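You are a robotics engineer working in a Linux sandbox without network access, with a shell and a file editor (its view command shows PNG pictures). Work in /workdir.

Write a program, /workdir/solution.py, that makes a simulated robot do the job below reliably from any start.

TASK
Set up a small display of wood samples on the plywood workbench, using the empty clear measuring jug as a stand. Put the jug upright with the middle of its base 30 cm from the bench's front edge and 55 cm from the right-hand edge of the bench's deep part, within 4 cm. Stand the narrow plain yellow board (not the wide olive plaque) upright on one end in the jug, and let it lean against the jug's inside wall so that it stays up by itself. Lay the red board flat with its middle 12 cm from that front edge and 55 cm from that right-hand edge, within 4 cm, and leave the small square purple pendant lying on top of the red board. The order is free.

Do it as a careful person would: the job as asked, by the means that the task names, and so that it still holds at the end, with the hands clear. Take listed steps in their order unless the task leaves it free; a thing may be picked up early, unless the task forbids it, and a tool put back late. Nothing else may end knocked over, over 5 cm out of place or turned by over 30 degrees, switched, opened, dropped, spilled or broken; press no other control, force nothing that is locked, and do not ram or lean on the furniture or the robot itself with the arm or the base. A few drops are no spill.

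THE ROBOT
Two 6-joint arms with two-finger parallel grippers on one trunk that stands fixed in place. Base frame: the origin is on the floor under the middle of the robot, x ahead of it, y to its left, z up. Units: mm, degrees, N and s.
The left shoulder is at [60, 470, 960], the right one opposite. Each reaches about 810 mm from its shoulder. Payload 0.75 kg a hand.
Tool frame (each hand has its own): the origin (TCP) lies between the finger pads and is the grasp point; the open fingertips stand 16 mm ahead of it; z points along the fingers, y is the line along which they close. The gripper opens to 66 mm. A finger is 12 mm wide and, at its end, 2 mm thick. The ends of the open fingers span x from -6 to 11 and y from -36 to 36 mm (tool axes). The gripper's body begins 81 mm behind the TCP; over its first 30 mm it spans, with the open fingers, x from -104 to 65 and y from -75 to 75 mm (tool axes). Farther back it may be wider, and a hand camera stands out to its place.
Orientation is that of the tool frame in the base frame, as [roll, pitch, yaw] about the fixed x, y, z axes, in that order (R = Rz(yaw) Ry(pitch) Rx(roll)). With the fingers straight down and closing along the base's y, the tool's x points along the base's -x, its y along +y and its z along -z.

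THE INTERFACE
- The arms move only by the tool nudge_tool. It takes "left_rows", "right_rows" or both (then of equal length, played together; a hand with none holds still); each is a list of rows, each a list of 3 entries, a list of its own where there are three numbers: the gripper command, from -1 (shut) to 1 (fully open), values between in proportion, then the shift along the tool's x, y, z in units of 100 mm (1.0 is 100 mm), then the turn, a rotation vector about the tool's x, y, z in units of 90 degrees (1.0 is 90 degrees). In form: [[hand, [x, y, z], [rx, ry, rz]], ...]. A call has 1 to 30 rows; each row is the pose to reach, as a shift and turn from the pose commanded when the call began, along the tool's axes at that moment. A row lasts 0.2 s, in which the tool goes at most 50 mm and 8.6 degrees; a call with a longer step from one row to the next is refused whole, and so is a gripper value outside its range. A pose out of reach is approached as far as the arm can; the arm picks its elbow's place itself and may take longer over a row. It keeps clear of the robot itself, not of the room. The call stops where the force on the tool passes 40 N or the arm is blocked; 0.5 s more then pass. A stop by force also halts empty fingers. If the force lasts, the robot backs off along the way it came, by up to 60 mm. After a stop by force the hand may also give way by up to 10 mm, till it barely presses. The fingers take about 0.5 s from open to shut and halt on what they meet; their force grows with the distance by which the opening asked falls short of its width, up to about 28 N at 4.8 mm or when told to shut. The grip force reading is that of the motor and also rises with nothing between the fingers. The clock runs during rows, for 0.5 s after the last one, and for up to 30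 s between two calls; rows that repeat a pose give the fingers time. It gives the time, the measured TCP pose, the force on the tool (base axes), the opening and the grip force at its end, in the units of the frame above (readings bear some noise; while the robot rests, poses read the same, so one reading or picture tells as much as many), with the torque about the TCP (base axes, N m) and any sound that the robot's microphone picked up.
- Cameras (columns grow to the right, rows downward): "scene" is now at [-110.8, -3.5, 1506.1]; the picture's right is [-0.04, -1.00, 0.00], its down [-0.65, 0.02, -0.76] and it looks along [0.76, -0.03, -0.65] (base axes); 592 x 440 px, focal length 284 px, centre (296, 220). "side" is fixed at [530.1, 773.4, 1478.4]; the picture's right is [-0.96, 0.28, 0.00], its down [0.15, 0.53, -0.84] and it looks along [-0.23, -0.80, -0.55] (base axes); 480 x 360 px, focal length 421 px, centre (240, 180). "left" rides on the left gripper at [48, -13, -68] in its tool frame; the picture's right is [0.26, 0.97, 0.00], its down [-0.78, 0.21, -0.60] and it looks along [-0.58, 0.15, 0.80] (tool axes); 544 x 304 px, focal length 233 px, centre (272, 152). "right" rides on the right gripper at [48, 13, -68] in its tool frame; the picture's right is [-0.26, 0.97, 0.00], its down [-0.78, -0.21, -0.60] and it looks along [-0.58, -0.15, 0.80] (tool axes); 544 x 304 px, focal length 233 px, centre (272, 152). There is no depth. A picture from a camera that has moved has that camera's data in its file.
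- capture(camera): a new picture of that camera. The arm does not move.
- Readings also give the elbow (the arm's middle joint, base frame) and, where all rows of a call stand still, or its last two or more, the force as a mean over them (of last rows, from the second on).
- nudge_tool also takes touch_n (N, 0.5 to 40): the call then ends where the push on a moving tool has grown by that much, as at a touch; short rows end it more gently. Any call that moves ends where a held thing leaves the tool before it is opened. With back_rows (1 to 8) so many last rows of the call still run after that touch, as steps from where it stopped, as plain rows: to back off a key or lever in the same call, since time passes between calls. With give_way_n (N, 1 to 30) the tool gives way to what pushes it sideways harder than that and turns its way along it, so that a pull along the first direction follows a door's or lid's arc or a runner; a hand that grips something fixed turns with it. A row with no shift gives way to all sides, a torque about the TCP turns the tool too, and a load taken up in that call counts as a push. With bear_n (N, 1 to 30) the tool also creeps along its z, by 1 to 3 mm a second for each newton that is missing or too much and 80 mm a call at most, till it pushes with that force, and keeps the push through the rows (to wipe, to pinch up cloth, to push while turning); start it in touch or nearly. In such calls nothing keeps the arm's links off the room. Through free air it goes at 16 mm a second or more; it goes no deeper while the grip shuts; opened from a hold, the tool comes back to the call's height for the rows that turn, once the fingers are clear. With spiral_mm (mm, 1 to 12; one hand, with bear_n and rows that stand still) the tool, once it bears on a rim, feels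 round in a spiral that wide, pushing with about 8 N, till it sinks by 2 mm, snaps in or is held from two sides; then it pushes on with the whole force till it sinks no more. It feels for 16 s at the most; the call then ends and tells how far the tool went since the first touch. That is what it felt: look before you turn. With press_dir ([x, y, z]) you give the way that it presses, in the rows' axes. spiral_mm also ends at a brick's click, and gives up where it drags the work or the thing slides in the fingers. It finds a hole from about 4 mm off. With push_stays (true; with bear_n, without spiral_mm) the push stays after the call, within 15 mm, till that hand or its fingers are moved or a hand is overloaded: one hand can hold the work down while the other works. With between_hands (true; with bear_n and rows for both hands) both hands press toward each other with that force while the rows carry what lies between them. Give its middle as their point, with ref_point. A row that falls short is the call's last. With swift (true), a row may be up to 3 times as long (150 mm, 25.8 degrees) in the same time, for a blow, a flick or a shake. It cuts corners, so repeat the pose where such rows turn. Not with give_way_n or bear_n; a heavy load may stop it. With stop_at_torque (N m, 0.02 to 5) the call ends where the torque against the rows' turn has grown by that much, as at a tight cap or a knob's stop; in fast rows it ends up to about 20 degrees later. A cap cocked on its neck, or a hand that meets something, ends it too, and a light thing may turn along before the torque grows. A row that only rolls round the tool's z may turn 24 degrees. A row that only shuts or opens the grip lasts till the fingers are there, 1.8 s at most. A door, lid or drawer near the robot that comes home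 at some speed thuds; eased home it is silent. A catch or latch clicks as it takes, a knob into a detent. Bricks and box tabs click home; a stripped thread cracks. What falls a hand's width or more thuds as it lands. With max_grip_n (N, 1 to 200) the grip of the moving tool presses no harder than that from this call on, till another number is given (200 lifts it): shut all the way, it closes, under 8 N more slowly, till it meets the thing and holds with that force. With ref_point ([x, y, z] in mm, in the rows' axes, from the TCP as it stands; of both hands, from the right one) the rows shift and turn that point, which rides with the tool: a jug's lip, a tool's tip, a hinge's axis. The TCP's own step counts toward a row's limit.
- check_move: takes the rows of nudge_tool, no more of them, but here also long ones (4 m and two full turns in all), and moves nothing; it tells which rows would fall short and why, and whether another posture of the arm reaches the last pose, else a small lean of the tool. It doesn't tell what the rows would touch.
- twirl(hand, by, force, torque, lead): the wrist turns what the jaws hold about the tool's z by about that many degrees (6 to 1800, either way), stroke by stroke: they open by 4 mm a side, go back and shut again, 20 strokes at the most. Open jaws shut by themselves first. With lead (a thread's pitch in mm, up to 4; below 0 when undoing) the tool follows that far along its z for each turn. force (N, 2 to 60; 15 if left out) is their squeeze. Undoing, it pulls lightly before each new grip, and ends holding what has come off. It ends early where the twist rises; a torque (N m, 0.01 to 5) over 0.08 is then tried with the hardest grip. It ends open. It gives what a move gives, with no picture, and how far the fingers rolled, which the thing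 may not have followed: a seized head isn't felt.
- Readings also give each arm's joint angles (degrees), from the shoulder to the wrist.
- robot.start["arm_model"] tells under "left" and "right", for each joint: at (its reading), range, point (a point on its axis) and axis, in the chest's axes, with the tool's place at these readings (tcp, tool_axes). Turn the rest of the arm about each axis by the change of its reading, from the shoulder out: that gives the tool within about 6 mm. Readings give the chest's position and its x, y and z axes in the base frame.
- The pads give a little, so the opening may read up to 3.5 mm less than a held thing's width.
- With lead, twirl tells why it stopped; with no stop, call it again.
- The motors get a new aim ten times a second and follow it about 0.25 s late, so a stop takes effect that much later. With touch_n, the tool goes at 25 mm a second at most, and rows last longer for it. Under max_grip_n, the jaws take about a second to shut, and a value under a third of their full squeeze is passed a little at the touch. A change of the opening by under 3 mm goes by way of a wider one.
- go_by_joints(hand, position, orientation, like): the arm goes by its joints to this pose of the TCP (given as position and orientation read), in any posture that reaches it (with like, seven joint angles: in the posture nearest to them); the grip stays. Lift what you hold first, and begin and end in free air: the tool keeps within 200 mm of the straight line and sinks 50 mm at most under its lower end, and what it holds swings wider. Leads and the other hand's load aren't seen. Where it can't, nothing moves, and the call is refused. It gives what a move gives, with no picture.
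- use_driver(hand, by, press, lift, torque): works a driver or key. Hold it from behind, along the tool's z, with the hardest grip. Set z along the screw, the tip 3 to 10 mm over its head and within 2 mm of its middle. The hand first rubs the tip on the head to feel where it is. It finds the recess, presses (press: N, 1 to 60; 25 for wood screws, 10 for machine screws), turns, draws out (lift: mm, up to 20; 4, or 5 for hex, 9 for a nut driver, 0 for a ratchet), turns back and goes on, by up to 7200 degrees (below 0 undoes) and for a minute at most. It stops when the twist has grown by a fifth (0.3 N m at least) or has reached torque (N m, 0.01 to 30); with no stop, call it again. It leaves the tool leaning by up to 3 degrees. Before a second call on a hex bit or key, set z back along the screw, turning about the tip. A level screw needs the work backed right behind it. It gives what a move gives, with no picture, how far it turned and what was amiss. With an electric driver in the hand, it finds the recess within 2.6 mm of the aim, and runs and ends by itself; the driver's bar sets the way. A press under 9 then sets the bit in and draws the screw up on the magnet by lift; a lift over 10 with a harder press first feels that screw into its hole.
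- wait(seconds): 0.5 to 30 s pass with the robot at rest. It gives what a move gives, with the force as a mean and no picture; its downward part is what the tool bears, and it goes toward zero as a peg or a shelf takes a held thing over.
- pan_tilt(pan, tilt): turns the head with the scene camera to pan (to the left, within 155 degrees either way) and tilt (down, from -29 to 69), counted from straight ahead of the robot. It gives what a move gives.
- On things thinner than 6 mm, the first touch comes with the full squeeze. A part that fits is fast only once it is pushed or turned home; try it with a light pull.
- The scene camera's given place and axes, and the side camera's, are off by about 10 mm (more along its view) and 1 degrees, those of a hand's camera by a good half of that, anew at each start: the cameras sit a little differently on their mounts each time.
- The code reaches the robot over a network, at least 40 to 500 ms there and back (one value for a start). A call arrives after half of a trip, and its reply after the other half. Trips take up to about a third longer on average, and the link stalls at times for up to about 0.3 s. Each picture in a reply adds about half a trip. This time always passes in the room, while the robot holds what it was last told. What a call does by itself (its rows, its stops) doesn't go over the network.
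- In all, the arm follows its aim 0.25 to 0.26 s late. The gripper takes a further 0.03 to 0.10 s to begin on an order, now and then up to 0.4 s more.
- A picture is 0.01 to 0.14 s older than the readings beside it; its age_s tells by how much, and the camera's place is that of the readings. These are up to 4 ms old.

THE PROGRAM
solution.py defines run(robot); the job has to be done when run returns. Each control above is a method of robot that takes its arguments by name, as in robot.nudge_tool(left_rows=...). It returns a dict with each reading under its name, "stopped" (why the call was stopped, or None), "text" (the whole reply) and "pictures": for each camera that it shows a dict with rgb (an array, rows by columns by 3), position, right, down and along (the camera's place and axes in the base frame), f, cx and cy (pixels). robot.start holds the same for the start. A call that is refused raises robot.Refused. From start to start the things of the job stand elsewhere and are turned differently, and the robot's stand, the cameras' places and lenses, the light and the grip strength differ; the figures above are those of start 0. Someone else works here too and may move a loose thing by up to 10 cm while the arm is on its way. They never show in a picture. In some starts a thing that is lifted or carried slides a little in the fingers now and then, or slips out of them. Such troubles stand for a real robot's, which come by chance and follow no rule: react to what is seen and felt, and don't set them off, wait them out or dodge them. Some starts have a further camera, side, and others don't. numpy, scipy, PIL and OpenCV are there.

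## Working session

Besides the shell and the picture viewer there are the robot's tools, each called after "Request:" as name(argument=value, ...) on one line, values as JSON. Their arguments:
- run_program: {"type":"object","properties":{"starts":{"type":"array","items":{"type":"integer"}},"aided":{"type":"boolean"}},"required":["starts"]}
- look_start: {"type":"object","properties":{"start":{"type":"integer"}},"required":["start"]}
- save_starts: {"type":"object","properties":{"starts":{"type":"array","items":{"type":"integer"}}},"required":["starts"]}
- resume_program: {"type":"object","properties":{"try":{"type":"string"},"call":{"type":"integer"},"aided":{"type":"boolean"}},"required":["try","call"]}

Start 0 reads:
time: 0.0
left_position: [285.2, 210.7, 1212.4]
left_orientation: [179.6, -0.4, 179.9]
left_force: [0.4, -1.0, -0.6]
left_ft_torque: [0.06, 0.01, 0.03]
left_width: 66.2
left_gripper_force: 0.1
left_joint angles: [49.0, 6.3, 0.0, 51.3, 0.0, 123.0, 48.9]
left_elbow: [120.3, 401.4, 1252.7]
right_position: [300.5, -469.6, 1158.1]
right_orientation: [179.9, -0.4, 179.9]
right_force: [0.4, 0.5, -0.8]
right_ft_torque: [-0.02, -0.03, -0.04]
right_width: 66.0
right_gripper_force: 0.0
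right_joint angles: [0.0, -19.3, 0.0, 90.8, 0.1, 108.9, 0.1]
right_elbow: [19.7, -472.4, 1261.7]
chest position: [0.1, 0.1, 960.1]
chest axes: [[1.0, 0.0, 0.0], [0.0, 1.0, 0.0], [0.0, 0.0, 1.0]]
head pan, tilt: [-2.1, 40.3]
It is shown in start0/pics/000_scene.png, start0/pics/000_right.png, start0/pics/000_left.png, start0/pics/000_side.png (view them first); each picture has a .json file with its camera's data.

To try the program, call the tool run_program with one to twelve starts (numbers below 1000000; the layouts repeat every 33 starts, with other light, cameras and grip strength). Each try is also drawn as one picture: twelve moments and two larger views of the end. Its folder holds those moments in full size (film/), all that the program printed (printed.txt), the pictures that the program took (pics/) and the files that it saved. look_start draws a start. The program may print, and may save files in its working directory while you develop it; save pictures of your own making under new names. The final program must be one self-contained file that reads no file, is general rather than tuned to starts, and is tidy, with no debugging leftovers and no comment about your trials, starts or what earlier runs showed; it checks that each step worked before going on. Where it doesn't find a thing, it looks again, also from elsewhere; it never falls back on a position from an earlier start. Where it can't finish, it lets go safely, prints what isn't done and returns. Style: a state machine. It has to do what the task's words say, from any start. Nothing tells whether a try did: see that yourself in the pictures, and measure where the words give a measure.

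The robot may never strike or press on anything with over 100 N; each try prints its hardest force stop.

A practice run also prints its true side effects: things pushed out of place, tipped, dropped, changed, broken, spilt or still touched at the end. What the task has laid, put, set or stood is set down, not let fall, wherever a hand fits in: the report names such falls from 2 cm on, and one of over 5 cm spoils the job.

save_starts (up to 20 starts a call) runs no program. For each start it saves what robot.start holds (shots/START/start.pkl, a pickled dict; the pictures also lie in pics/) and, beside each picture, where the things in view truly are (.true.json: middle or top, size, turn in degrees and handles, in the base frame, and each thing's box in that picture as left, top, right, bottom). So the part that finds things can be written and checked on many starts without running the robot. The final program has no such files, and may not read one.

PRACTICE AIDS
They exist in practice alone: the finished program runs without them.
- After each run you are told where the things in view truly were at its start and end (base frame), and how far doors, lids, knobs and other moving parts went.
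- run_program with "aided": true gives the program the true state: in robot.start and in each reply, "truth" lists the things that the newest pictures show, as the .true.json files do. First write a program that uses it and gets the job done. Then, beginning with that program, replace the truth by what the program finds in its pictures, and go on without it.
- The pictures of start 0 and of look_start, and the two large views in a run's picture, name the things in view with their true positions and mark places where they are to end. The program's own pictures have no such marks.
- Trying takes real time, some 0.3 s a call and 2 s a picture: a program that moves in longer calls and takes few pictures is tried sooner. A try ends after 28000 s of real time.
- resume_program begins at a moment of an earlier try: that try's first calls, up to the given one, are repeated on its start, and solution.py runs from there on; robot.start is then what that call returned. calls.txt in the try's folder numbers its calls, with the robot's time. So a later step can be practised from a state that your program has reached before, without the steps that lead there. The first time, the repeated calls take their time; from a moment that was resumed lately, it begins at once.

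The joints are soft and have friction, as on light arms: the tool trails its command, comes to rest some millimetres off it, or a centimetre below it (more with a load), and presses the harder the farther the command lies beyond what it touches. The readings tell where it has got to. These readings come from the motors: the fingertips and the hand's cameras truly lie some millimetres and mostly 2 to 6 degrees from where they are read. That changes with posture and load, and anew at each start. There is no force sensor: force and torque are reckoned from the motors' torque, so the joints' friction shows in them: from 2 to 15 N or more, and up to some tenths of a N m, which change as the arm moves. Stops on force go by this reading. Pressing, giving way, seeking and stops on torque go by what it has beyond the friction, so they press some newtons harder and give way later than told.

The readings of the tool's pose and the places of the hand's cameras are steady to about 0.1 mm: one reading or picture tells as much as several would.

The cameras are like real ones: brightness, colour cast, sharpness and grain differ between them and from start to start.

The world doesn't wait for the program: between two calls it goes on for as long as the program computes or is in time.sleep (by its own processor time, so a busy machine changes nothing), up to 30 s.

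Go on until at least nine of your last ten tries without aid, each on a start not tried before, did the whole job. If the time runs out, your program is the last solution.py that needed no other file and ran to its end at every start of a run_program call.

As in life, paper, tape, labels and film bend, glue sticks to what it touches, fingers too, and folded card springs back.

```bash
cd /workdir; ls -laR . | head -50; cat start0/pics/*.json; nproc; free -g; python3 -c "import cv2, scipy, numpy, sys; print(cv2.__version__, scipy.__version__, numpy.__version__, sys.version)"; pip list 2>/dev/null
```

```text
.:
total 16
drwxr-xr-x  4 agent agent 4096 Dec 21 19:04 .
drwxr-xr-x 22 root  root  4096 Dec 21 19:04 ..
drwxr-xr-x  2 agent agent 4096 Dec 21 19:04 pics
drwxr-xr-x  3 agent agent 4096 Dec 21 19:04 start0

./pics:
total 8
drwxr-xr-x 2 agent agent 4096 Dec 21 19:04 .
drwxr-xr-x 4 agent agent 4096 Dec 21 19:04 ..

./start0:
total 12
drwxr-xr-x 3 agent agent 4096 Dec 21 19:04 .
drwxr-xr-x 4 agent agent 4096 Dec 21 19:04 ..
drwxr-xr-x 2 agent agent 4096 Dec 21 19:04 pics

./start0/pics:
total 1052
drwxr-xr-x 2 agent agent   4096 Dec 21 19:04 .
drwxr-xr-x 3 agent agent   4096 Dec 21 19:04 ..
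-rw-r--r-- 1 agent agent    193 Jan  1  1970 000_left.json
-rw-r--r-- 1 agent agent 230820 Jan  1  1970 000_left.png
-rw-r--r-- 1 agent agent    197 Jan  1  1970 000_right.json
-rw-r--r-- 1 agent agent 208962 Jan  1  1970 000_right.png
-rw-r--r-- 1 agent agent    197 Jan  1  1970 000_scene.json
-rw-r--r-- 1 agent agent 369019 Jan  1  1970 000_scene.png
-rw-r--r-- 1 agent agent    194 Jan  1  1970 000_side.json
-rw-r--r-- 1 agent agent 232405 Jan  1  1970 000_side.png
{"position": [238.2, 197.9, 1280.4], "right": [-0.2547, 0.967, 0.0094], "down": [0.78, 0.1997, 0.5931], "along": [0.5717, 0.1584, -0.8051], "f": 232.8, "cx": 272.0, "cy": 152.0, "age_s": 0.031}{"position": [252.0, -457.2, 1226.8], "right": [0.2587, 0.9659, -0.0003], "down": [0.7796, -0.2086, 0.5905], "along": [0.5704, -0.153, -0.807], "f": 232.8, "cx": 272.0, "cy": 152.0, "age_s": 0.044}{"position": [-110.8, -3.5, 1506.1], "right": [-0.0363, -0.9993, 0.0], "down": [-0.6467, 0.0235, -0.7624], "along": [0.7619, -0.0276, -0.6471], "f": 283.9, "cx": 296.0, "cy": 220.0, "age_s": 0.046}{"position": [530.1, 773.4, 1478.4], "right": [-0.9607, 0.2776, 0.0], "down": [0.1522, 0.5266, -0.8364], "along": [-0.2322, -0.8035, -0.5482], "f": 421.1, "cx": 240.0, "cy": 180.0, "age_s": 0.1}2
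               total        used        free      shared  buff/cache   available
Mem:               3           0           3           0           0           3
Swap:              0           0           0
4.12.0 1.16.1 2.3.5 3.13.15 (main, Aug  5 2026, 12:25:43) [GCC 15.3.0]
```

View /workdir/start0/pics/000_scene.png

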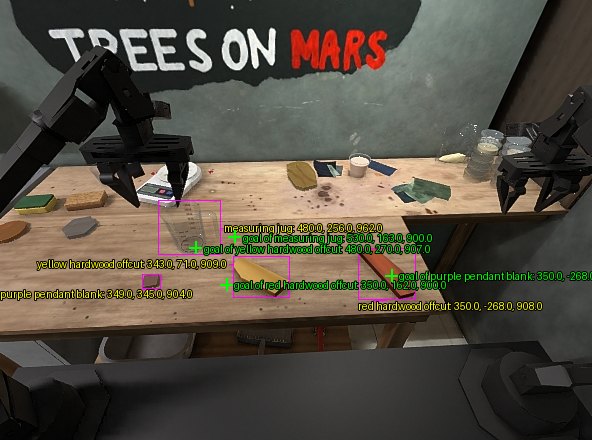

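View /workdir/start0/pics/000_right.png

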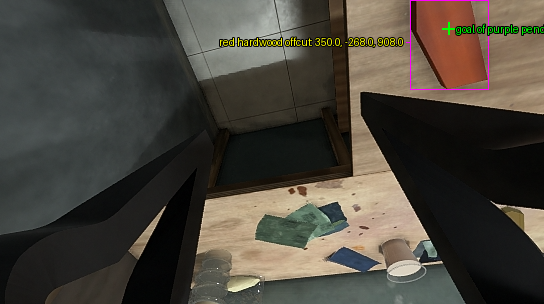

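View /workdir/start0/pics/000_left.png

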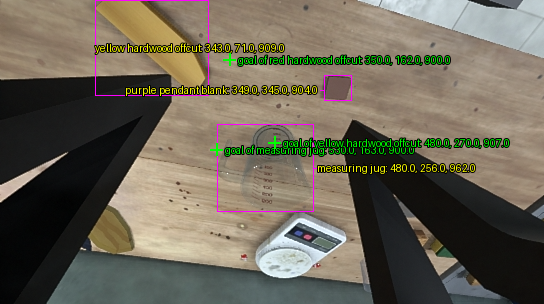

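View /workdir/start0/pics/000_side.png

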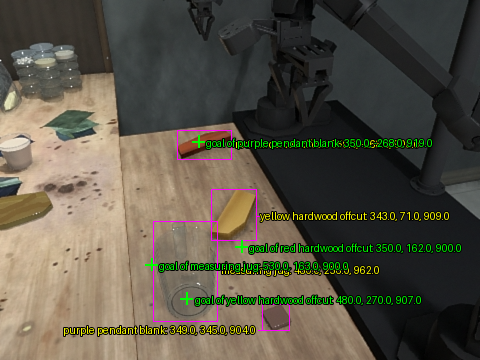

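Request:
save_starts(starts=[0,1,2,3,4,5,6,7,8,9,10,11,12,13,14,15,16,17,18,19])

```text
shots/0: start.pkl, pics/000_scene.true.json, pics/000_right.true.json, pics/000_left.true.json, pics/000_side.true.json
shots/1: start.pkl, pics/000_scene.true.json, pics/000_right.true.json, pics/000_left.true.json, pics/000_side.true.json
shots/2: start.pkl, pics/000_scene.true.json, pics/000_right.true.json, pics/000_left.true.json, pics/000_side.true.json
shots/3: start.pkl, pics/000_scene.true.json, pics/000_right.true.json, pics/000_left.true.json, pics/000_side.true.json
shots/4: start.pkl, pics/000_scene.true.json, pics/000_right.true.json, pics/000_left.true.json, pics/000_side.true.json
shots/5: start.pkl, pics/000_scene.true.json, pics/000_right.true.json, pics/000_left.true.json, pics/000_side.true.json
shots/6: start.pkl, pics/000_scene.true.json, pics/000_right.true.json, pics/000_left.true.json, pics/000_side.true.json
shots/7: start.pkl, pics/000_scene.true.json, pics/000_right.true.json, pics/000_left.true.json, pics/000_side.true.json
shots/8: start.pkl, pics/000_scene.true.json, pics/000_right.true.json, pics/000_left.true.json, pics/000_side.true.json
shots/9: start.pkl, pics/000_scene.true.json, pics/000_right.true.json, pics/000_left.true.json, pics/000_side.true.json
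shots/10: start.pkl, pics/000_scene.true.json, pics/000_right.true.json, pics/000_left.true.json, pics/000_side.true.json
shots/11: start.pkl, pics/000_scene.true.json, pics/000_right.true.json, pics/000_left.true.json, pics/000_side.true.json
shots/12: start.pkl, pics/000_scene.true.json, pics/000_right.true.json, pics/000_left.true.json, pics/000_side.true.json
shots/13: start.pkl, pics/000_scene.true.json, pics/000_right.true.json, pics/000_left.true.json, pics/000_side.true.json
shots/14: start.pkl, pics/000_scene.true.json, pics/000_right.true.json, pics/000_left.true.json, pics/000_side.true.json
shots/15: start.pkl, pics/000_scene.true.json, pics/000_right.true.json, pics/000_left.true.json, pics/000_side.true.json
shots/16: start.pkl, pics/000_scene.true.json, pics/000_right.true.json, pics/000_left.true.json, pics/000_side.true.json
shots/17: start.pkl, pics/000_scene.true.json, pics/000_right.true.json, pics/000_left.true.json, pics/000_side.true.json
shots/18: start.pkl, pics/000_scene.true.json, pics/000_right.true.json, pics/000_left.true.json, pics/000_side.true.json
shots/19: start.pkl, pics/000_scene.true.json, pics/000_right.true.json, pics/000_left.true.json, pics/000_side.true.json
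```

```bash
cd /workdir; ls -R shots/0; cat shots/0/pics/000_scene.true.json; echo; python3 -c "
import pickle
s=pickle.load(open('shots/0/start.pkl','rb'))
for k,v in s.items():
    if k=='pictures':
        for c,p in v.items(): print(c,{kk:(vv if kk!='rgb' else vv.shape) for kk,vv in p.items()})
    else: print(k,repr(v))
"
```

```text
shots/0:
pics
start.pkl

shots/0/pics:
000_left.json
000_left.png
000_left.true.json
000_right.json
000_right.png
000_right.true.json
000_scene.json
000_scene.png
000_scene.true.json
000_side.json
000_side.png
000_side.true.json
{"time_s": 0.0, "things": [{"name": "measuring jug", "centre": [480.0, 256.0, 962.0], "size": [148.0, 100.0, 125.0], "yaw": -90.0, "tilt": 0, "foot_top_z": [900.0, 1025.0], "handles": [[480.0, 188.0, 969.0]], "box": [158, 200, 220, 254]}, {"name": "workbench", "top": [590.0, 263.0, 900.0], "size": [1295.0, 720.0], "yaw": -90.0}, {"name": "yellow hardwood offcut", "centre": [343.0, 71.0, 909.0], "size": [160.0, 56.0, 19.0], "yaw": 56.0, "tilt": 0, "foot_top_z": [900.0, 919.0], "box": [233, 256, 289, 297]}, {"name": "red hardwood offcut", "centre": [350.0, -268.0, 908.0], "size": [180.0, 60.0, 16.0], "yaw": -154.0, "tilt": 0, "foot_top_z": [900.0, 916.0], "box": [358, 248, 415, 299]}, {"name": "purple pendant blank", "centre": [349.0, 345.0, 904.0], "size": [49.0, 49.0, 8.0], "yaw": -126.0, "tilt": 0, "foot_top_z": [900.0, 908.0], "box": [142, 274, 160, 288]}]}
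stopped None
text 'time: 0.0\nleft_position: [285.2, 210.7, 1212.4]\nleft_orientation: [179.6, -0.4, 179.9]\nleft_force: [0.4, -1.0, -0.6]\nleft_ft_torque: [0.06, 0.01, 0.03]\nleft_width: 66.2\nleft_gripper_force: 0.1\nleft_joint angles: [49.0, 6.3, 0.0, 51.3, 0.0, 123.0, 48.9]\nleft_elbow: [120.3, 401.4, 1252.7]\nright_position: [300.5, -469.6, 1158.1]\nright_orientation: [179.9, -0.4, 179.9]\nright_force: [0.4, 0.5, -0.8]\nright_ft_torque: [-0.02, -0.03, -0.04]\nright_width: 66.0\nright_gripper_force: 0.0\nright_joint angles: [0.0, -19.3, 0.0, 90.8, 0.1, 108.9, 0.1]\nright_elbow: [19.7, -472.4, 1261.7]\nchest position: [0.1, 0.1, 960.1]\nchest axes: [[1.0, 0.0, 0.0], [0.0, 1.0, 0.0], [0.0, 0.0, 1.0]]\nhead pan, tilt: [-2.1, 40.3]'
time 0.0
left_position [285.2, 210.7, 1212.4]
left_orientation [179.6, -0.4, 179.9]
left_force [0.4, -1.0, -0.6]
left_ft_torque [0.06, 0.01, 0.03]
left_width 66.2
left_gripper_force 0.1
left_joint angles [49.0, 6.3, 0.0, 51.3, 0.0, 123.0, 48.9]
left_elbow [120.3, 401.4, 1252.7]
right_position [300.5, -469.6, 1158.1]
right_orientation [179.9, -0.4, 179.9]
right_force [0.4, 0.5, -0.8]
right_ft_torque [-0.02, -0.03, -0.04]
right_width 66.0
right_gripper_force 0.0
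right_joint angles [0.0, -19.3, 0.0, 90.8, 0.1, 108.9, 0.1]
right_elbow [19.7, -472.4, 1261.7]
chest position [0.1, 0.1, 960.1]
chest axes [[1.0, 0.0, 0.0], [0.0, 1.0, 0.0], [0.0, 0.0, 1.0]]
head pan, tilt [-2.1, 40.3]
scene {'position': array([-110.8,   -3.5, 1506.1]), 'right': array([-0.0363, -0.9993,  0.    ]), 'down': array([-0.6467,  0.0235, -0.7624]), 'along': array([ 0.7619, -0.0276, -0.6471]), 'f': 283.9, 'cx': 296.0, 'cy': 220.0, 'age_s': 0.046, 'rgb': (440, 592, 3)}
right {'position': array([ 252. , -457.2, 1226.8]), 'right': array([ 2.587e-01,  9.659e-01, -3.000e-04]), 'down': array([ 0.7796, -0.2086,  0.5905]), 'along': array([ 0.5704, -0.153 , -0.807 ]), 'f': 232.8, 'cx': 272.0, 'cy': 152.0, 'age_s': 0.044, 'rgb': (304, 544, 3)}
left {'position': array([ 238.2,  197.9, 1280.4]), 'right': array([-0.2547,  0.967 ,  0.0094]), 'down': array([0.78  , 0.1997, 0.5931]), 'along': array([ 0.5717,  0.1584, -0.8051]), 'f': 232.8, 'cx': 272.0, 'cy': 152.0, 'age_s': 0.031, 'rgb': (304, 544, 3)}
side {'position': array([ 530.1,  773.4, 1478.4]), 'right': array([-0.9607,  0.2776,  0.    ]), 'down': array([ 0.1522,  0.5266, -0.8364]), 'along': array([-0.2322, -0.8035, -0.5482]), 'f': 421.1, 'cx': 240.0, 'cy': 180.0, 'age_s': 0.1, 'rgb': (360, 480, 3)}
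arm_model {'left': {'at': [49.01, 6.32, 0.0, 51.33, 0.04, 122.97, 48.93], 'range': [[-175.0, 175.0], [-104.0, 70.0], [0.0, 0.0], [2.0, 178.0], [-175.0, 175.0], [-105.0, 126.0], [-175.0, 175.0]], 'point': [[60.0, 470.0, -48.0], [60.0, 470.0, 0.0], [60.0, 470.0, 0.0], [120.5, 400.4, 291.6], [231.3, 272.9, 398.7], [286.7, 209.1, 452.2], [285.9, 209.9, 347.4]], 'axis': [[0.0, 0.0, -1.0], [0.7548, 0.6559, 0.0], [0.0, 0.0, 0.0], [0.7548, 0.6559, 0.0], [-0.5541, 0.6376, -0.5352], [0.7551, 0.6556, -0.0006], [0.0074, -0.0077, 0.9999]], 'slides': [False, False, False, False, False, False, False], 'tcp': [285.3, 210.6, 252.4], 'tool_axes': [[-1.0, 0.001, 0.0066], [0.0011, 1.0, 0.0076], [-0.0066, 0.0077, -0.9999]]}, 'right': {'at': [0.01, -19.25, 0.0, 90.79, 0.09, 108.94, 0.14], 'range': [[-175.0, 175.0], [-104.0, 70.0], [0.0, 0.0], [2.0, 178.0], [-175.0, 175.0], [-105.0, 126.0], [-175.0, 175.0]], 'point': [[60.0, -470.0, -48.1], [60.0, -470.0, 0.0], [60.0, -470.0, 0.0], [17.3, -470.0, 302.9], [207.0, -470.0, 366.2], [301.9, -469.9, 397.9], [301.0, -469.8, 293.1]], 'axis': [[0.0, 0.0, 1.0], [-0.0002, 1.0, 0.0], [0.0, 0.0, 0.0], [-0.0002, 1.0, 0.0], [0.9485, 0.0002, 0.3167], [-0.0007, 1.0, 0.0015], [-0.0082, 0.0014, -1.0]], 'slides': [False, False, False, False, False, False, False], 'tcp': [300.3, -469.7, 198.1], 'tool_axes': [[-1.0, 0.0025, 0.0074], [0.0025, 1.0, 0.0014], [-0.0074, 0.0014, -1.0]]}}
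```

```bash
cd /workdir; cat > tools_list.py <<'E'
import pickle,json,glob,os,sys
import numpy as np
for d in sorted(glob.glob('shots/*'),key=lambda x:int(x.split('/')[1])):
    s=pickle.load(open(d+'/start.pkl','rb'))
    th={}
    for f in glob.glob(d+'/pics/*.true.json'):
        for t in json.load(open(f))['things']: th[t['name']]=t
    print(d, list(s['pictures']), s['head pan, tilt'], s['left_position'], s['right_position'], 'f',s['pictures']['scene']['f'],s['pictures']['left']['f'], s['pictures']['scene']['position'])
    for n,t in sorted(th.items()):
        print('    ',n,t.get('centre',t.get('top')),t['size'],t['yaw'],t.get('tilt'),t.get('handles',''))
E
python3 tools_list.py
```

```text
shots/0 ['scene', 'right', 'left', 'side'] [-2.1, 40.3] [285.2, 210.7, 1212.4] [300.5, -469.6, 1158.1] f 283.9 232.8 [-110.8   -3.5 1506.1]
     measuring jug [480.0, 256.0, 962.0] [148.0, 100.0, 125.0] -90.0 0 [[480.0, 188.0, 969.0]]
     purple pendant blank [349.0, 345.0, 904.0] [49.0, 49.0, 8.0] -126.0 0 
     red hardwood offcut [350.0, -268.0, 908.0] [180.0, 60.0, 16.0] -154.0 0 
     workbench [590.0, 263.0, 900.0] [1295.0, 720.0] -90.0 None 
     yellow hardwood offcut [343.0, 71.0, 909.0] [160.0, 56.0, 19.0] 56.0 0 
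shots/1 ['scene', 'right', 'left', 'side'] [-14.1, 44.6] [300.3, 470.5, 1158.3] [300.7, -470.6, 1158.3] f 234.9 232.8 [-117.4  -22.4 1499.1]
     blue six-sided coaster [565.0, 530.0, 905.0] [95.0, 83.0, 11.0] -75.0 0 
     measuring jug [480.0, 156.0, 962.0] [148.0, 100.0, 125.0] -90.0 0 [[480.0, 88.0, 969.0]]
     purple pendant blank [382.0, 263.0, 904.0] [49.0, 49.0, 8.0] 164.0 0 
     red hardwood offcut [566.0, -252.0, 908.0] [180.0, 60.0, 16.0] 47.0 0 
     round amber coaster [555.0, 735.0, 905.0] [92.0, 92.0, 11.0] -20.0 0 
     workbench [590.0, 163.0, 900.0] [1295.0, 720.0] -90.0 None 
     yellow hardwood offcut [350.0, -115.0, 909.0] [160.0, 56.0, 19.0] -179.0 0 
shots/2 ['scene', 'right', 'left', 'side'] [-8.7, 34.2] [300.5, 469.8, 1158.9] [300.3, -470.2, 1158.8] f 241.1 232.8 [-107.2  -15.2 1516.6]
     blue six-sided coaster [565.0, 530.0, 905.0] [95.0, 83.0, 11.0] -75.0 0 
     measuring jug [480.0, 156.0, 962.0] [148.0, 100.0, 125.0] -90.0 0 [[480.0, 88.0, 969.0]]
     purple pendant blank [401.0, 321.0, 904.0] [49.0, 49.0, 8.0] -100.0 0 
     red hardwood offcut [390.0, -259.0, 908.0] [180.0, 60.0, 16.0] -31.0 0 
     round amber coaster [555.0, 735.0, 905.0] [92.0, 92.0, 11.0] -20.0 0 
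     workbench [590.0, 163.0, 900.0] [1295.0, 720.0] -90.0 None 
     yellow hardwood offcut [584.0, -124.0, 909.0] [160.0, 56.0, 19.0] -12.0 0 
shots/3 ['scene', 'right', 'left', 'side'] [-9.4, 47.3] [300.5, 469.6, 1158.1] [301.6, -187.8, 1212.3] f 275.1 232.8 [-118.6  -14.6 1494.6]
     blue six-sided coaster [615.0, 480.0, 905.0] [95.0, 83.0, 11.0] -75.0 0 
     measuring jug [530.0, 106.0, 962.0] [148.0, 100.0, 125.0] -90.0 0 [[530.0, 38.0, 969.0]]
     purple pendant blank [406.0, 269.0, 904.0] [49.0, 49.0, 8.0] -109.0 0 
     red hardwood offcut [370.0, -364.0, 908.0] [180.0, 60.0, 16.0] 29.0 0 
     workbench [640.0, 112.0, 900.0] [1295.0, 720.0] -90.0 None 
     yellow hardwood offcut [483.0, -214.0, 909.0] [160.0, 56.0, 19.0] 0.0 0 
shots/4 ['scene', 'right', 'left', 'side'] [-9.4, 55.7] [300.3, 469.7, 1157.6] [300.6, -470.6, 1158.1] f 230.7 232.8 [-128.3  -13.  1482.2]
     blue six-sided coaster [565.0, 430.0, 905.0] [95.0, 83.0, 11.0] -75.0 0 
     measuring jug [480.0, 56.0, 962.0] [148.0, 100.0, 125.0] -90.0 0 [[480.0, -12.0, 969.0]]
     purple pendant blank [408.0, 201.0, 904.0] [49.0, 49.0, 8.0] 18.0 0 
     red hardwood offcut [476.0, -332.0, 908.0] [180.0, 60.0, 16.0] -151.0 0 
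     round amber coaster [555.0, 635.0, 905.0] [92.0, 92.0, 11.0] -20.0 0 
     workbench [590.0, 63.0, 900.0] [1295.0, 720.0] -90.0 None 
     yellow hardwood offcut [350.0, -156.0, 909.0] [160.0, 56.0, 19.0] 122.0 0 
shots/5 ['scene', 'right', 'left', 'side'] [-13.3, 53.3] [300.8, 469.6, 1158.2] [297.7, -193.2, 1212.0] f 302.3 232.8 [-124.8  -19.4 1483.5]
     blue six-sided coaster [565.0, 430.0, 905.0] [95.0, 83.0, 11.0] -75.0 0 
     measuring jug [480.0, 56.0, 962.0] [148.0, 100.0, 125.0] -90.0 0 [[480.0, -12.0, 969.0]]
     purple pendant blank [364.0, 247.0, 904.0] [49.0, 49.0, 8.0] -148.0 0 
     red hardwood offcut [540.0, -340.0, 908.0] [180.0, 60.0, 16.0] -155.0 0 
     round amber coaster [555.0, 635.0, 905.0] [92.0, 92.0, 11.0] -20.0 0 
     workbench [590.0, 62.0, 900.0] [1295.0, 720.0] -90.0 None 
     yellow hardwood offcut [377.0, -207.0, 909.0] [160.0, 56.0, 19.0] 9.0 0 
shots/6 ['scene', 'right', 'left', 'side'] [-11.0, 43.6] [300.7, 469.9, 1158.0] [300.5, -470.3, 1157.9] f 265.1 232.8 [-115.3  -17.8 1500.7]
     blue six-sided coaster [565.0, 430.0, 905.0] [95.0, 83.0, 11.0] -75.0 0 
     measuring jug [480.0, 56.0, 962.0] [148.0, 100.0, 125.0] -90.0 0 [[480.0, -12.0, 969.0]]
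     purple pendant blank [279.0, 209.0, 904.0] [49.0, 49.0, 8.0] -69.0 0 
     red hardwood offcut [518.0, -341.0, 908.0] [180.0, 60.0, 16.0] 146.0 0 
     round amber coaster [555.0, 635.0, 905.0] [92.0, 92.0, 11.0] -20.0 0 
     workbench [590.0, 63.0, 900.0] [1295.0, 720.0] -90.0 None 
     yellow hardwood offcut [319.0, -146.0, 909.0] [160.0, 56.0, 19.0] -44.0 0 
shots/7 ['scene', 'right', 'left', 'side'] [6.2, 55.2] [300.8, 470.2, 1157.9] [300.3, -469.6, 1158.2] f 250.1 232.8 [-127.     8.7 1483. ]
     blue six-sided coaster [565.0, 630.0, 905.0] [95.0, 83.0, 11.0] -75.0 0 
     measuring jug [480.0, 256.0, 962.0] [148.0, 100.0, 125.0] -90.0 0 [[480.0, 188.0, 969.0]]
     purple pendant blank [370.0, 373.0, 904.0] [49.0, 49.0, 8.0] 38.0 0 
     red hardwood offcut [366.0, -247.0, 908.0] [180.0, 60.0, 16.0] -37.0 0 
     workbench [590.0, 263.0, 900.0] [1295.0, 720.0] -90.0 None 
     yellow hardwood offcut [594.0, 39.0, 909.0] [160.0, 56.0, 19.0] 6.0 0 
shots/8 ['scene', 'right', 'left', 'side'] [-1.8, 51.6] [300.2, 470.0, 1158.2] [300.3, -470.1, 1158.4] f 282.7 232.8 [-122.2   -2.7 1488.2]
     blue six-sided coaster [615.0, 530.0, 905.0] [95.0, 83.0, 11.0] -75.0 0 
     measuring jug [530.0, 156.0, 962.0] [148.0, 100.0, 125.0] -90.0 0 [[530.0, 88.0, 969.0]]
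     purple pendant blank [435.0, 345.0, 904.0] [49.0, 49.0, 8.0] 141.0 0 
     red hardwood offcut [564.0, -363.0, 908.0] [180.0, 60.0, 16.0] -129.0 0 
     workbench [640.0, 163.0, 900.0] [1295.0, 720.0] -90.0 None 
     yellow hardwood offcut [481.0, -128.0, 909.0] [160.0, 56.0, 19.0] 117.0 0 
shots/9 ['scene', 'right', 'left', 'side'] [-16.5, 42.5] [300.3, 470.3, 1158.4] [298.2, -193.1, 1212.4] f 281.0 232.8 [-116.5  -26.8 1502.4]
     blue six-sided coaster [565.0, 430.0, 905.0] [95.0, 83.0, 11.0] -75.0 0 
     measuring jug [480.0, 56.0, 962.0] [148.0, 100.0, 125.0] -90.0 0 [[480.0, -12.0, 969.0]]
     purple pendant blank [374.0, 147.0, 904.0] [49.0, 49.0, 8.0] -115.0 0 
     red hardwood offcut [448.0, -359.0, 908.0] [180.0, 60.0, 16.0] 61.0 0 
     round amber coaster [555.0, 635.0, 905.0] [92.0, 92.0, 11.0] -20.0 0 
     workbench [590.0, 63.0, 900.0] [1295.0, 720.0] -90.0 None 
     yellow hardwood offcut [345.0, -130.0, 909.0] [160.0, 56.0, 19.0] -103.0 0 
shots/10 ['scene', 'right', 'left', 'side'] [-14.3, 41.0] [300.3, 469.7, 1157.7] [295.4, -196.5, 1212.3] f 278.5 232.8 [-114.3  -23.6 1504.9]
     blue six-sided coaster [565.0, 430.0, 905.0] [95.0, 83.0, 11.0] -75.0 0 
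     measuring jug [480.0, 56.0, 962.0] [148.0, 100.0, 125.0] -90.0 0 [[480.0, -12.0, 969.0]]
     purple pendant blank [322.0, 250.0, 904.0] [49.0, 49.0, 8.0] 102.0 0 
     red hardwood offcut [368.0, -236.0, 908.0] [180.0, 60.0, 16.0] -58.0 0 
     round amber coaster [555.0, 635.0, 905.0] [92.0, 92.0, 11.0] -20.0 0 
     workbench [590.0, 62.0, 900.0] [1295.0, 720.0] -90.0 None 
     yellow hardwood offcut [564.0, -246.0, 909.0] [160.0, 56.0, 19.0] -83.0 0 
shots/11 ['scene', 'right', 'left', 'side'] [-7.1, 55.1] [300.4, 470.1, 1158.0] [300.7, -469.9, 1158.2] f 238.6 232.8 [-127.    -9.9 1483.1]
     blue six-sided coaster [565.0, 530.0, 905.0] [95.0, 83.0, 11.0] -75.0 0 
     measuring jug [480.0, 156.0, 962.0] [148.0, 100.0, 125.0] -90.0 0 [[480.0, 88.0, 969.0]]
     purple pendant blank [355.0, 222.0, 904.0] [49.0, 49.0, 8.0] 56.0 0 
     red hardwood offcut [448.0, -259.0, 908.0] [180.0, 60.0, 16.0] -172.0 0 
     round amber coaster [555.0, 735.0, 905.0] [92.0, 92.0, 11.0] -20.0 0 
     workbench [590.0, 163.0, 900.0] [1295.0, 720.0] -90.0 None 
     yellow hardwood offcut [328.0, -79.0, 909.0] [160.0, 56.0, 19.0] 48.0 0 
shots/12 ['scene', 'right', 'left', 'side'] [-15.3, 50.6] [300.8, 470.3, 1158.1] [293.7, -199.4, 1213.2] f 304.9 232.8 [-124.1  -22.6 1489.6]
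     blue six-sided coaster [565.0, 430.0, 905.0] [95.0, 83.0, 11.0] -75.0 0 
     measuring jug [480.0, 56.0, 962.0] [148.0, 100.0, 125.0] -90.0 0 [[480.0, -12.0, 969.0]]
     purple pendant blank [349.0, 186.0, 904.0] [49.0, 49.0, 8.0] 47.0 0 
     red hardwood offcut [415.0, -346.0, 908.0] [180.0, 60.0, 16.0] -158.0 0 
     round amber coaster [555.0, 635.0, 905.0] [92.0, 92.0, 11.0] -20.0 0 
     workbench [590.0, 63.0, 900.0] [1295.0, 720.0] -90.0 None 
     yellow hardwood offcut [354.0, -178.0, 909.0] [160.0, 56.0, 19.0] -153.0 0 
shots/13 ['scene', 'right', 'left', 'side'] [-8.6, 45.5] [300.5, 470.7, 1158.3] [300.3, -470.1, 1158.4] f 232.5 232.8 [-116.6  -13.7 1497.5]
     blue six-sided coaster [565.0, 530.0, 905.0] [95.0, 83.0, 11.0] -75.0 0 
     measuring jug [480.0, 156.0, 962.0] [148.0, 100.0, 125.0] -90.0 0 [[480.0, 88.0, 969.0]]
     purple pendant blank [346.0, 315.0, 904.0] [49.0, 49.0, 8.0] -1.0 0 
     red hardwood offcut [479.0, -295.0, 908.0] [180.0, 60.0, 16.0] 81.0 0 
     round amber coaster [555.0, 735.0, 905.0] [92.0, 92.0, 11.0] -20.0 0 
     workbench [590.0, 163.0, 900.0] [1295.0, 720.0] -90.0 None 
     yellow hardwood offcut [336.0, -93.0, 909.0] [160.0, 56.0, 19.0] -109.0 0 
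shots/14 ['scene', 'right', 'left', 'side'] [-24.7, 52.4] [299.9, 469.7, 1157.8] [300.4, -470.1, 1158.2] f 228.2 232.8 [-130.8  -35.1 1487. ]
     blue six-sided coaster [565.0, 430.0, 905.0] [95.0, 83.0, 11.0] -75.0 0 
     measuring jug [480.0, 56.0, 962.0] [148.0, 100.0, 125.0] -90.0 0 [[480.0, -12.0, 969.0]]
     purple pendant blank [286.0, 108.0, 904.0] [49.0, 49.0, 8.0] -8.0 0 
     red hardwood offcut [533.0, -359.0, 908.0] [180.0, 60.0, 16.0] -158.0 0 
     round amber coaster [555.0, 635.0, 905.0] [92.0, 92.0, 11.0] -20.0 0 
     workbench [590.0, 63.0, 900.0] [1295.0, 720.0] -90.0 None 
     yellow hardwood offcut [400.0, -146.0, 909.0] [160.0, 56.0, 19.0] 84.0 0 
shots/15 ['scene', 'right', 'left', 'side'] [-5.5, 43.3] [300.5, 470.3, 1157.8] [300.2, -470.1, 1158.4] f 235.0 232.8 [-113.8   -9.  1501.2]
     blue six-sided coaster [565.0, 530.0, 905.0] [95.0, 83.0, 11.0] -75.0 0 
     measuring jug [480.0, 156.0, 962.0] [148.0, 100.0, 125.0] -90.0 0 [[480.0, 88.0, 969.0]]
     purple pendant blank [426.0, 319.0, 904.0] [49.0, 49.0, 8.0] -95.0 0 
     red hardwood offcut [364.0, -383.0, 908.0] [180.0, 60.0, 16.0] -159.0 0 
     round amber coaster [555.0, 735.0, 905.0] [92.0, 92.0, 11.0] -20.0 0 
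     workbench [590.0, 163.0, 900.0] [1295.0, 720.0] -90.0 None 
     yellow hardwood offcut [520.0, -137.0, 909.0] [160.0, 56.0, 19.0] 15.0 0 
shots/16 ['scene', 'right', 'left', 'side'] [-3.0, 44.4] [300.2, 470.3, 1157.9] [300.6, -470.0, 1158.2] f 241.9 232.8 [-114.5   -4.9 1499.4]
     blue six-sided coaster [615.0, 530.0, 905.0] [95.0, 83.0, 11.0] -75.0 0 
     measuring jug [530.0, 156.0, 962.0] [148.0, 100.0, 125.0] -90.0 0 [[530.0, 88.0, 969.0]]
     purple pendant blank [429.0, 301.0, 904.0] [49.0, 49.0, 8.0] -130.0 0 
     red hardwood offcut [498.0, -287.0, 908.0] [180.0, 60.0, 16.0] 151.0 0 
     workbench [640.0, 163.0, 900.0] [1295.0, 720.0] -90.0 None 
     yellow hardwood offcut [402.0, -47.0, 909.0] [160.0, 56.0, 19.0] 146.0 0 
shots/17 ['scene', 'right', 'left', 'side'] [-18.8, 39.7] [300.4, 470.1, 1157.8] [278.3, -219.7, 1212.7] f 301.1 232.8 [-115.3  -31.2 1507.1]
     blue six-sided coaster [565.0, 430.0, 905.0] [95.0, 83.0, 11.0] -75.0 0 
     measuring jug [480.0, 56.0, 962.0] [148.0, 100.0, 125.0] -90.0 0 [[480.0, -12.0, 969.0]]
     purple pendant blank [450.0, 194.0, 904.0] [49.0, 49.0, 8.0] 122.0 0 
     red hardwood offcut [550.0, -418.0, 908.0] [180.0, 60.0, 16.0] -118.0 0 
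     round amber coaster [555.0, 635.0, 905.0] [92.0, 92.0, 11.0] -20.0 0 
     workbench [590.0, 62.0, 900.0] [1295.0, 720.0] -90.0 None 
     yellow hardwood offcut [323.0, -244.0, 909.0] [160.0, 56.0, 19.0] -7.0 0 
shots/18 ['scene', 'right', 'left', 'side'] [-22.2, 45.5] [300.7, 469.8, 1158.6] [300.6, -188.0, 1211.2] f 265.6 232.8 [-122.3  -34.6 1497.7]
     blue six-sided coaster [565.0, 430.0, 905.0] [95.0, 83.0, 11.0] -75.0 0 
     measuring jug [480.0, 56.0, 962.0] [148.0, 100.0, 125.0] -90.0 0 [[480.0, -12.0, 969.0]]
     purple pendant blank [391.0, 178.0, 904.0] [49.0, 49.0, 8.0] -128.0 0 
     red hardwood offcut [369.0, -384.0, 908.0] [180.0, 60.0, 16.0] -141.0 0 
     round amber coaster [555.0, 635.0, 905.0] [92.0, 92.0, 11.0] -20.0 0 
     workbench [590.0, 62.0, 900.0] [1295.0, 720.0] -90.0 None 
     yellow hardwood offcut [383.0, -156.0, 909.0] [160.0, 56.0, 19.0] -118.0 0 
shots/19 ['scene', 'right', 'left', 'side'] [-9.5, 49.4] [300.3, 470.4, 1157.6] [300.5, -469.9, 1158.3] f 293.1 232.8 [-120.8  -14.5 1491.5]
     blue six-sided coaster [565.0, 530.0, 905.0] [95.0, 83.0, 11.0] -75.0 0 
     measuring jug [480.0, 156.0, 962.0] [148.0, 100.0, 125.0] -90.0 0 [[480.0, 88.0, 969.0]]
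     purple pendant blank [255.0, 263.0, 904.0] [49.0, 49.0, 8.0] -36.0 0 
     red hardwood offcut [411.0, -347.0, 908.0] [180.0, 60.0, 16.0] -100.0 0 
     round amber coaster [555.0, 735.0, 905.0] [92.0, 92.0, 11.0] -20.0 0 
     workbench [590.0, 163.0, 900.0] [1295.0, 720.0] -90.0 None 
     yellow hardwood offcut [425.0, -91.0, 909.0] [160.0, 56.0, 19.0] 1.0 0 
```

```bash
cd /workdir; mkdir -p v; cat > tools_mont.py <<'E'
import pickle,sys,numpy as np,cv2
def mont(ims,cols,path):
    h=max(i.shape[0] for i in ims); w=max(i.shape[1] for i in ims)
    rows=(len(ims)+cols-1)//cols
    M=np.zeros((rows*h,cols*w,3),np.uint8)
    for k,i in enumerate(ims):
        if i.ndim==2: i=np.dstack([i]*3)
        M[k//cols*h:k//cols*h+i.shape[0],k%cols*w:k%cols*w+i.shape[1]]=i
    cv2.imwrite(path,M[...,::-1])
if __name__=='__main__':
    cam=sys.argv[1]; ids=sys.argv[3:]
    ims=[]
    for i in ids:
        s=pickle.load(open(f'shots/{i}/start.pkl','rb'))
        im=s['pictures'][cam]['rgb'].copy()
        cv2.putText(im,i,(5,20),0,0.7,(255,255,0),2)
        ims.append(im)
    mont(ims,3,sys.argv[2])
E
python3 tools_mont.py scene v/a.png 0 1 2 3 4 5 6 7 8; python3 tools_mont.py scene v/b.png 9 10 11 12 13 14 15 16 17
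```

```text
(no output)
```

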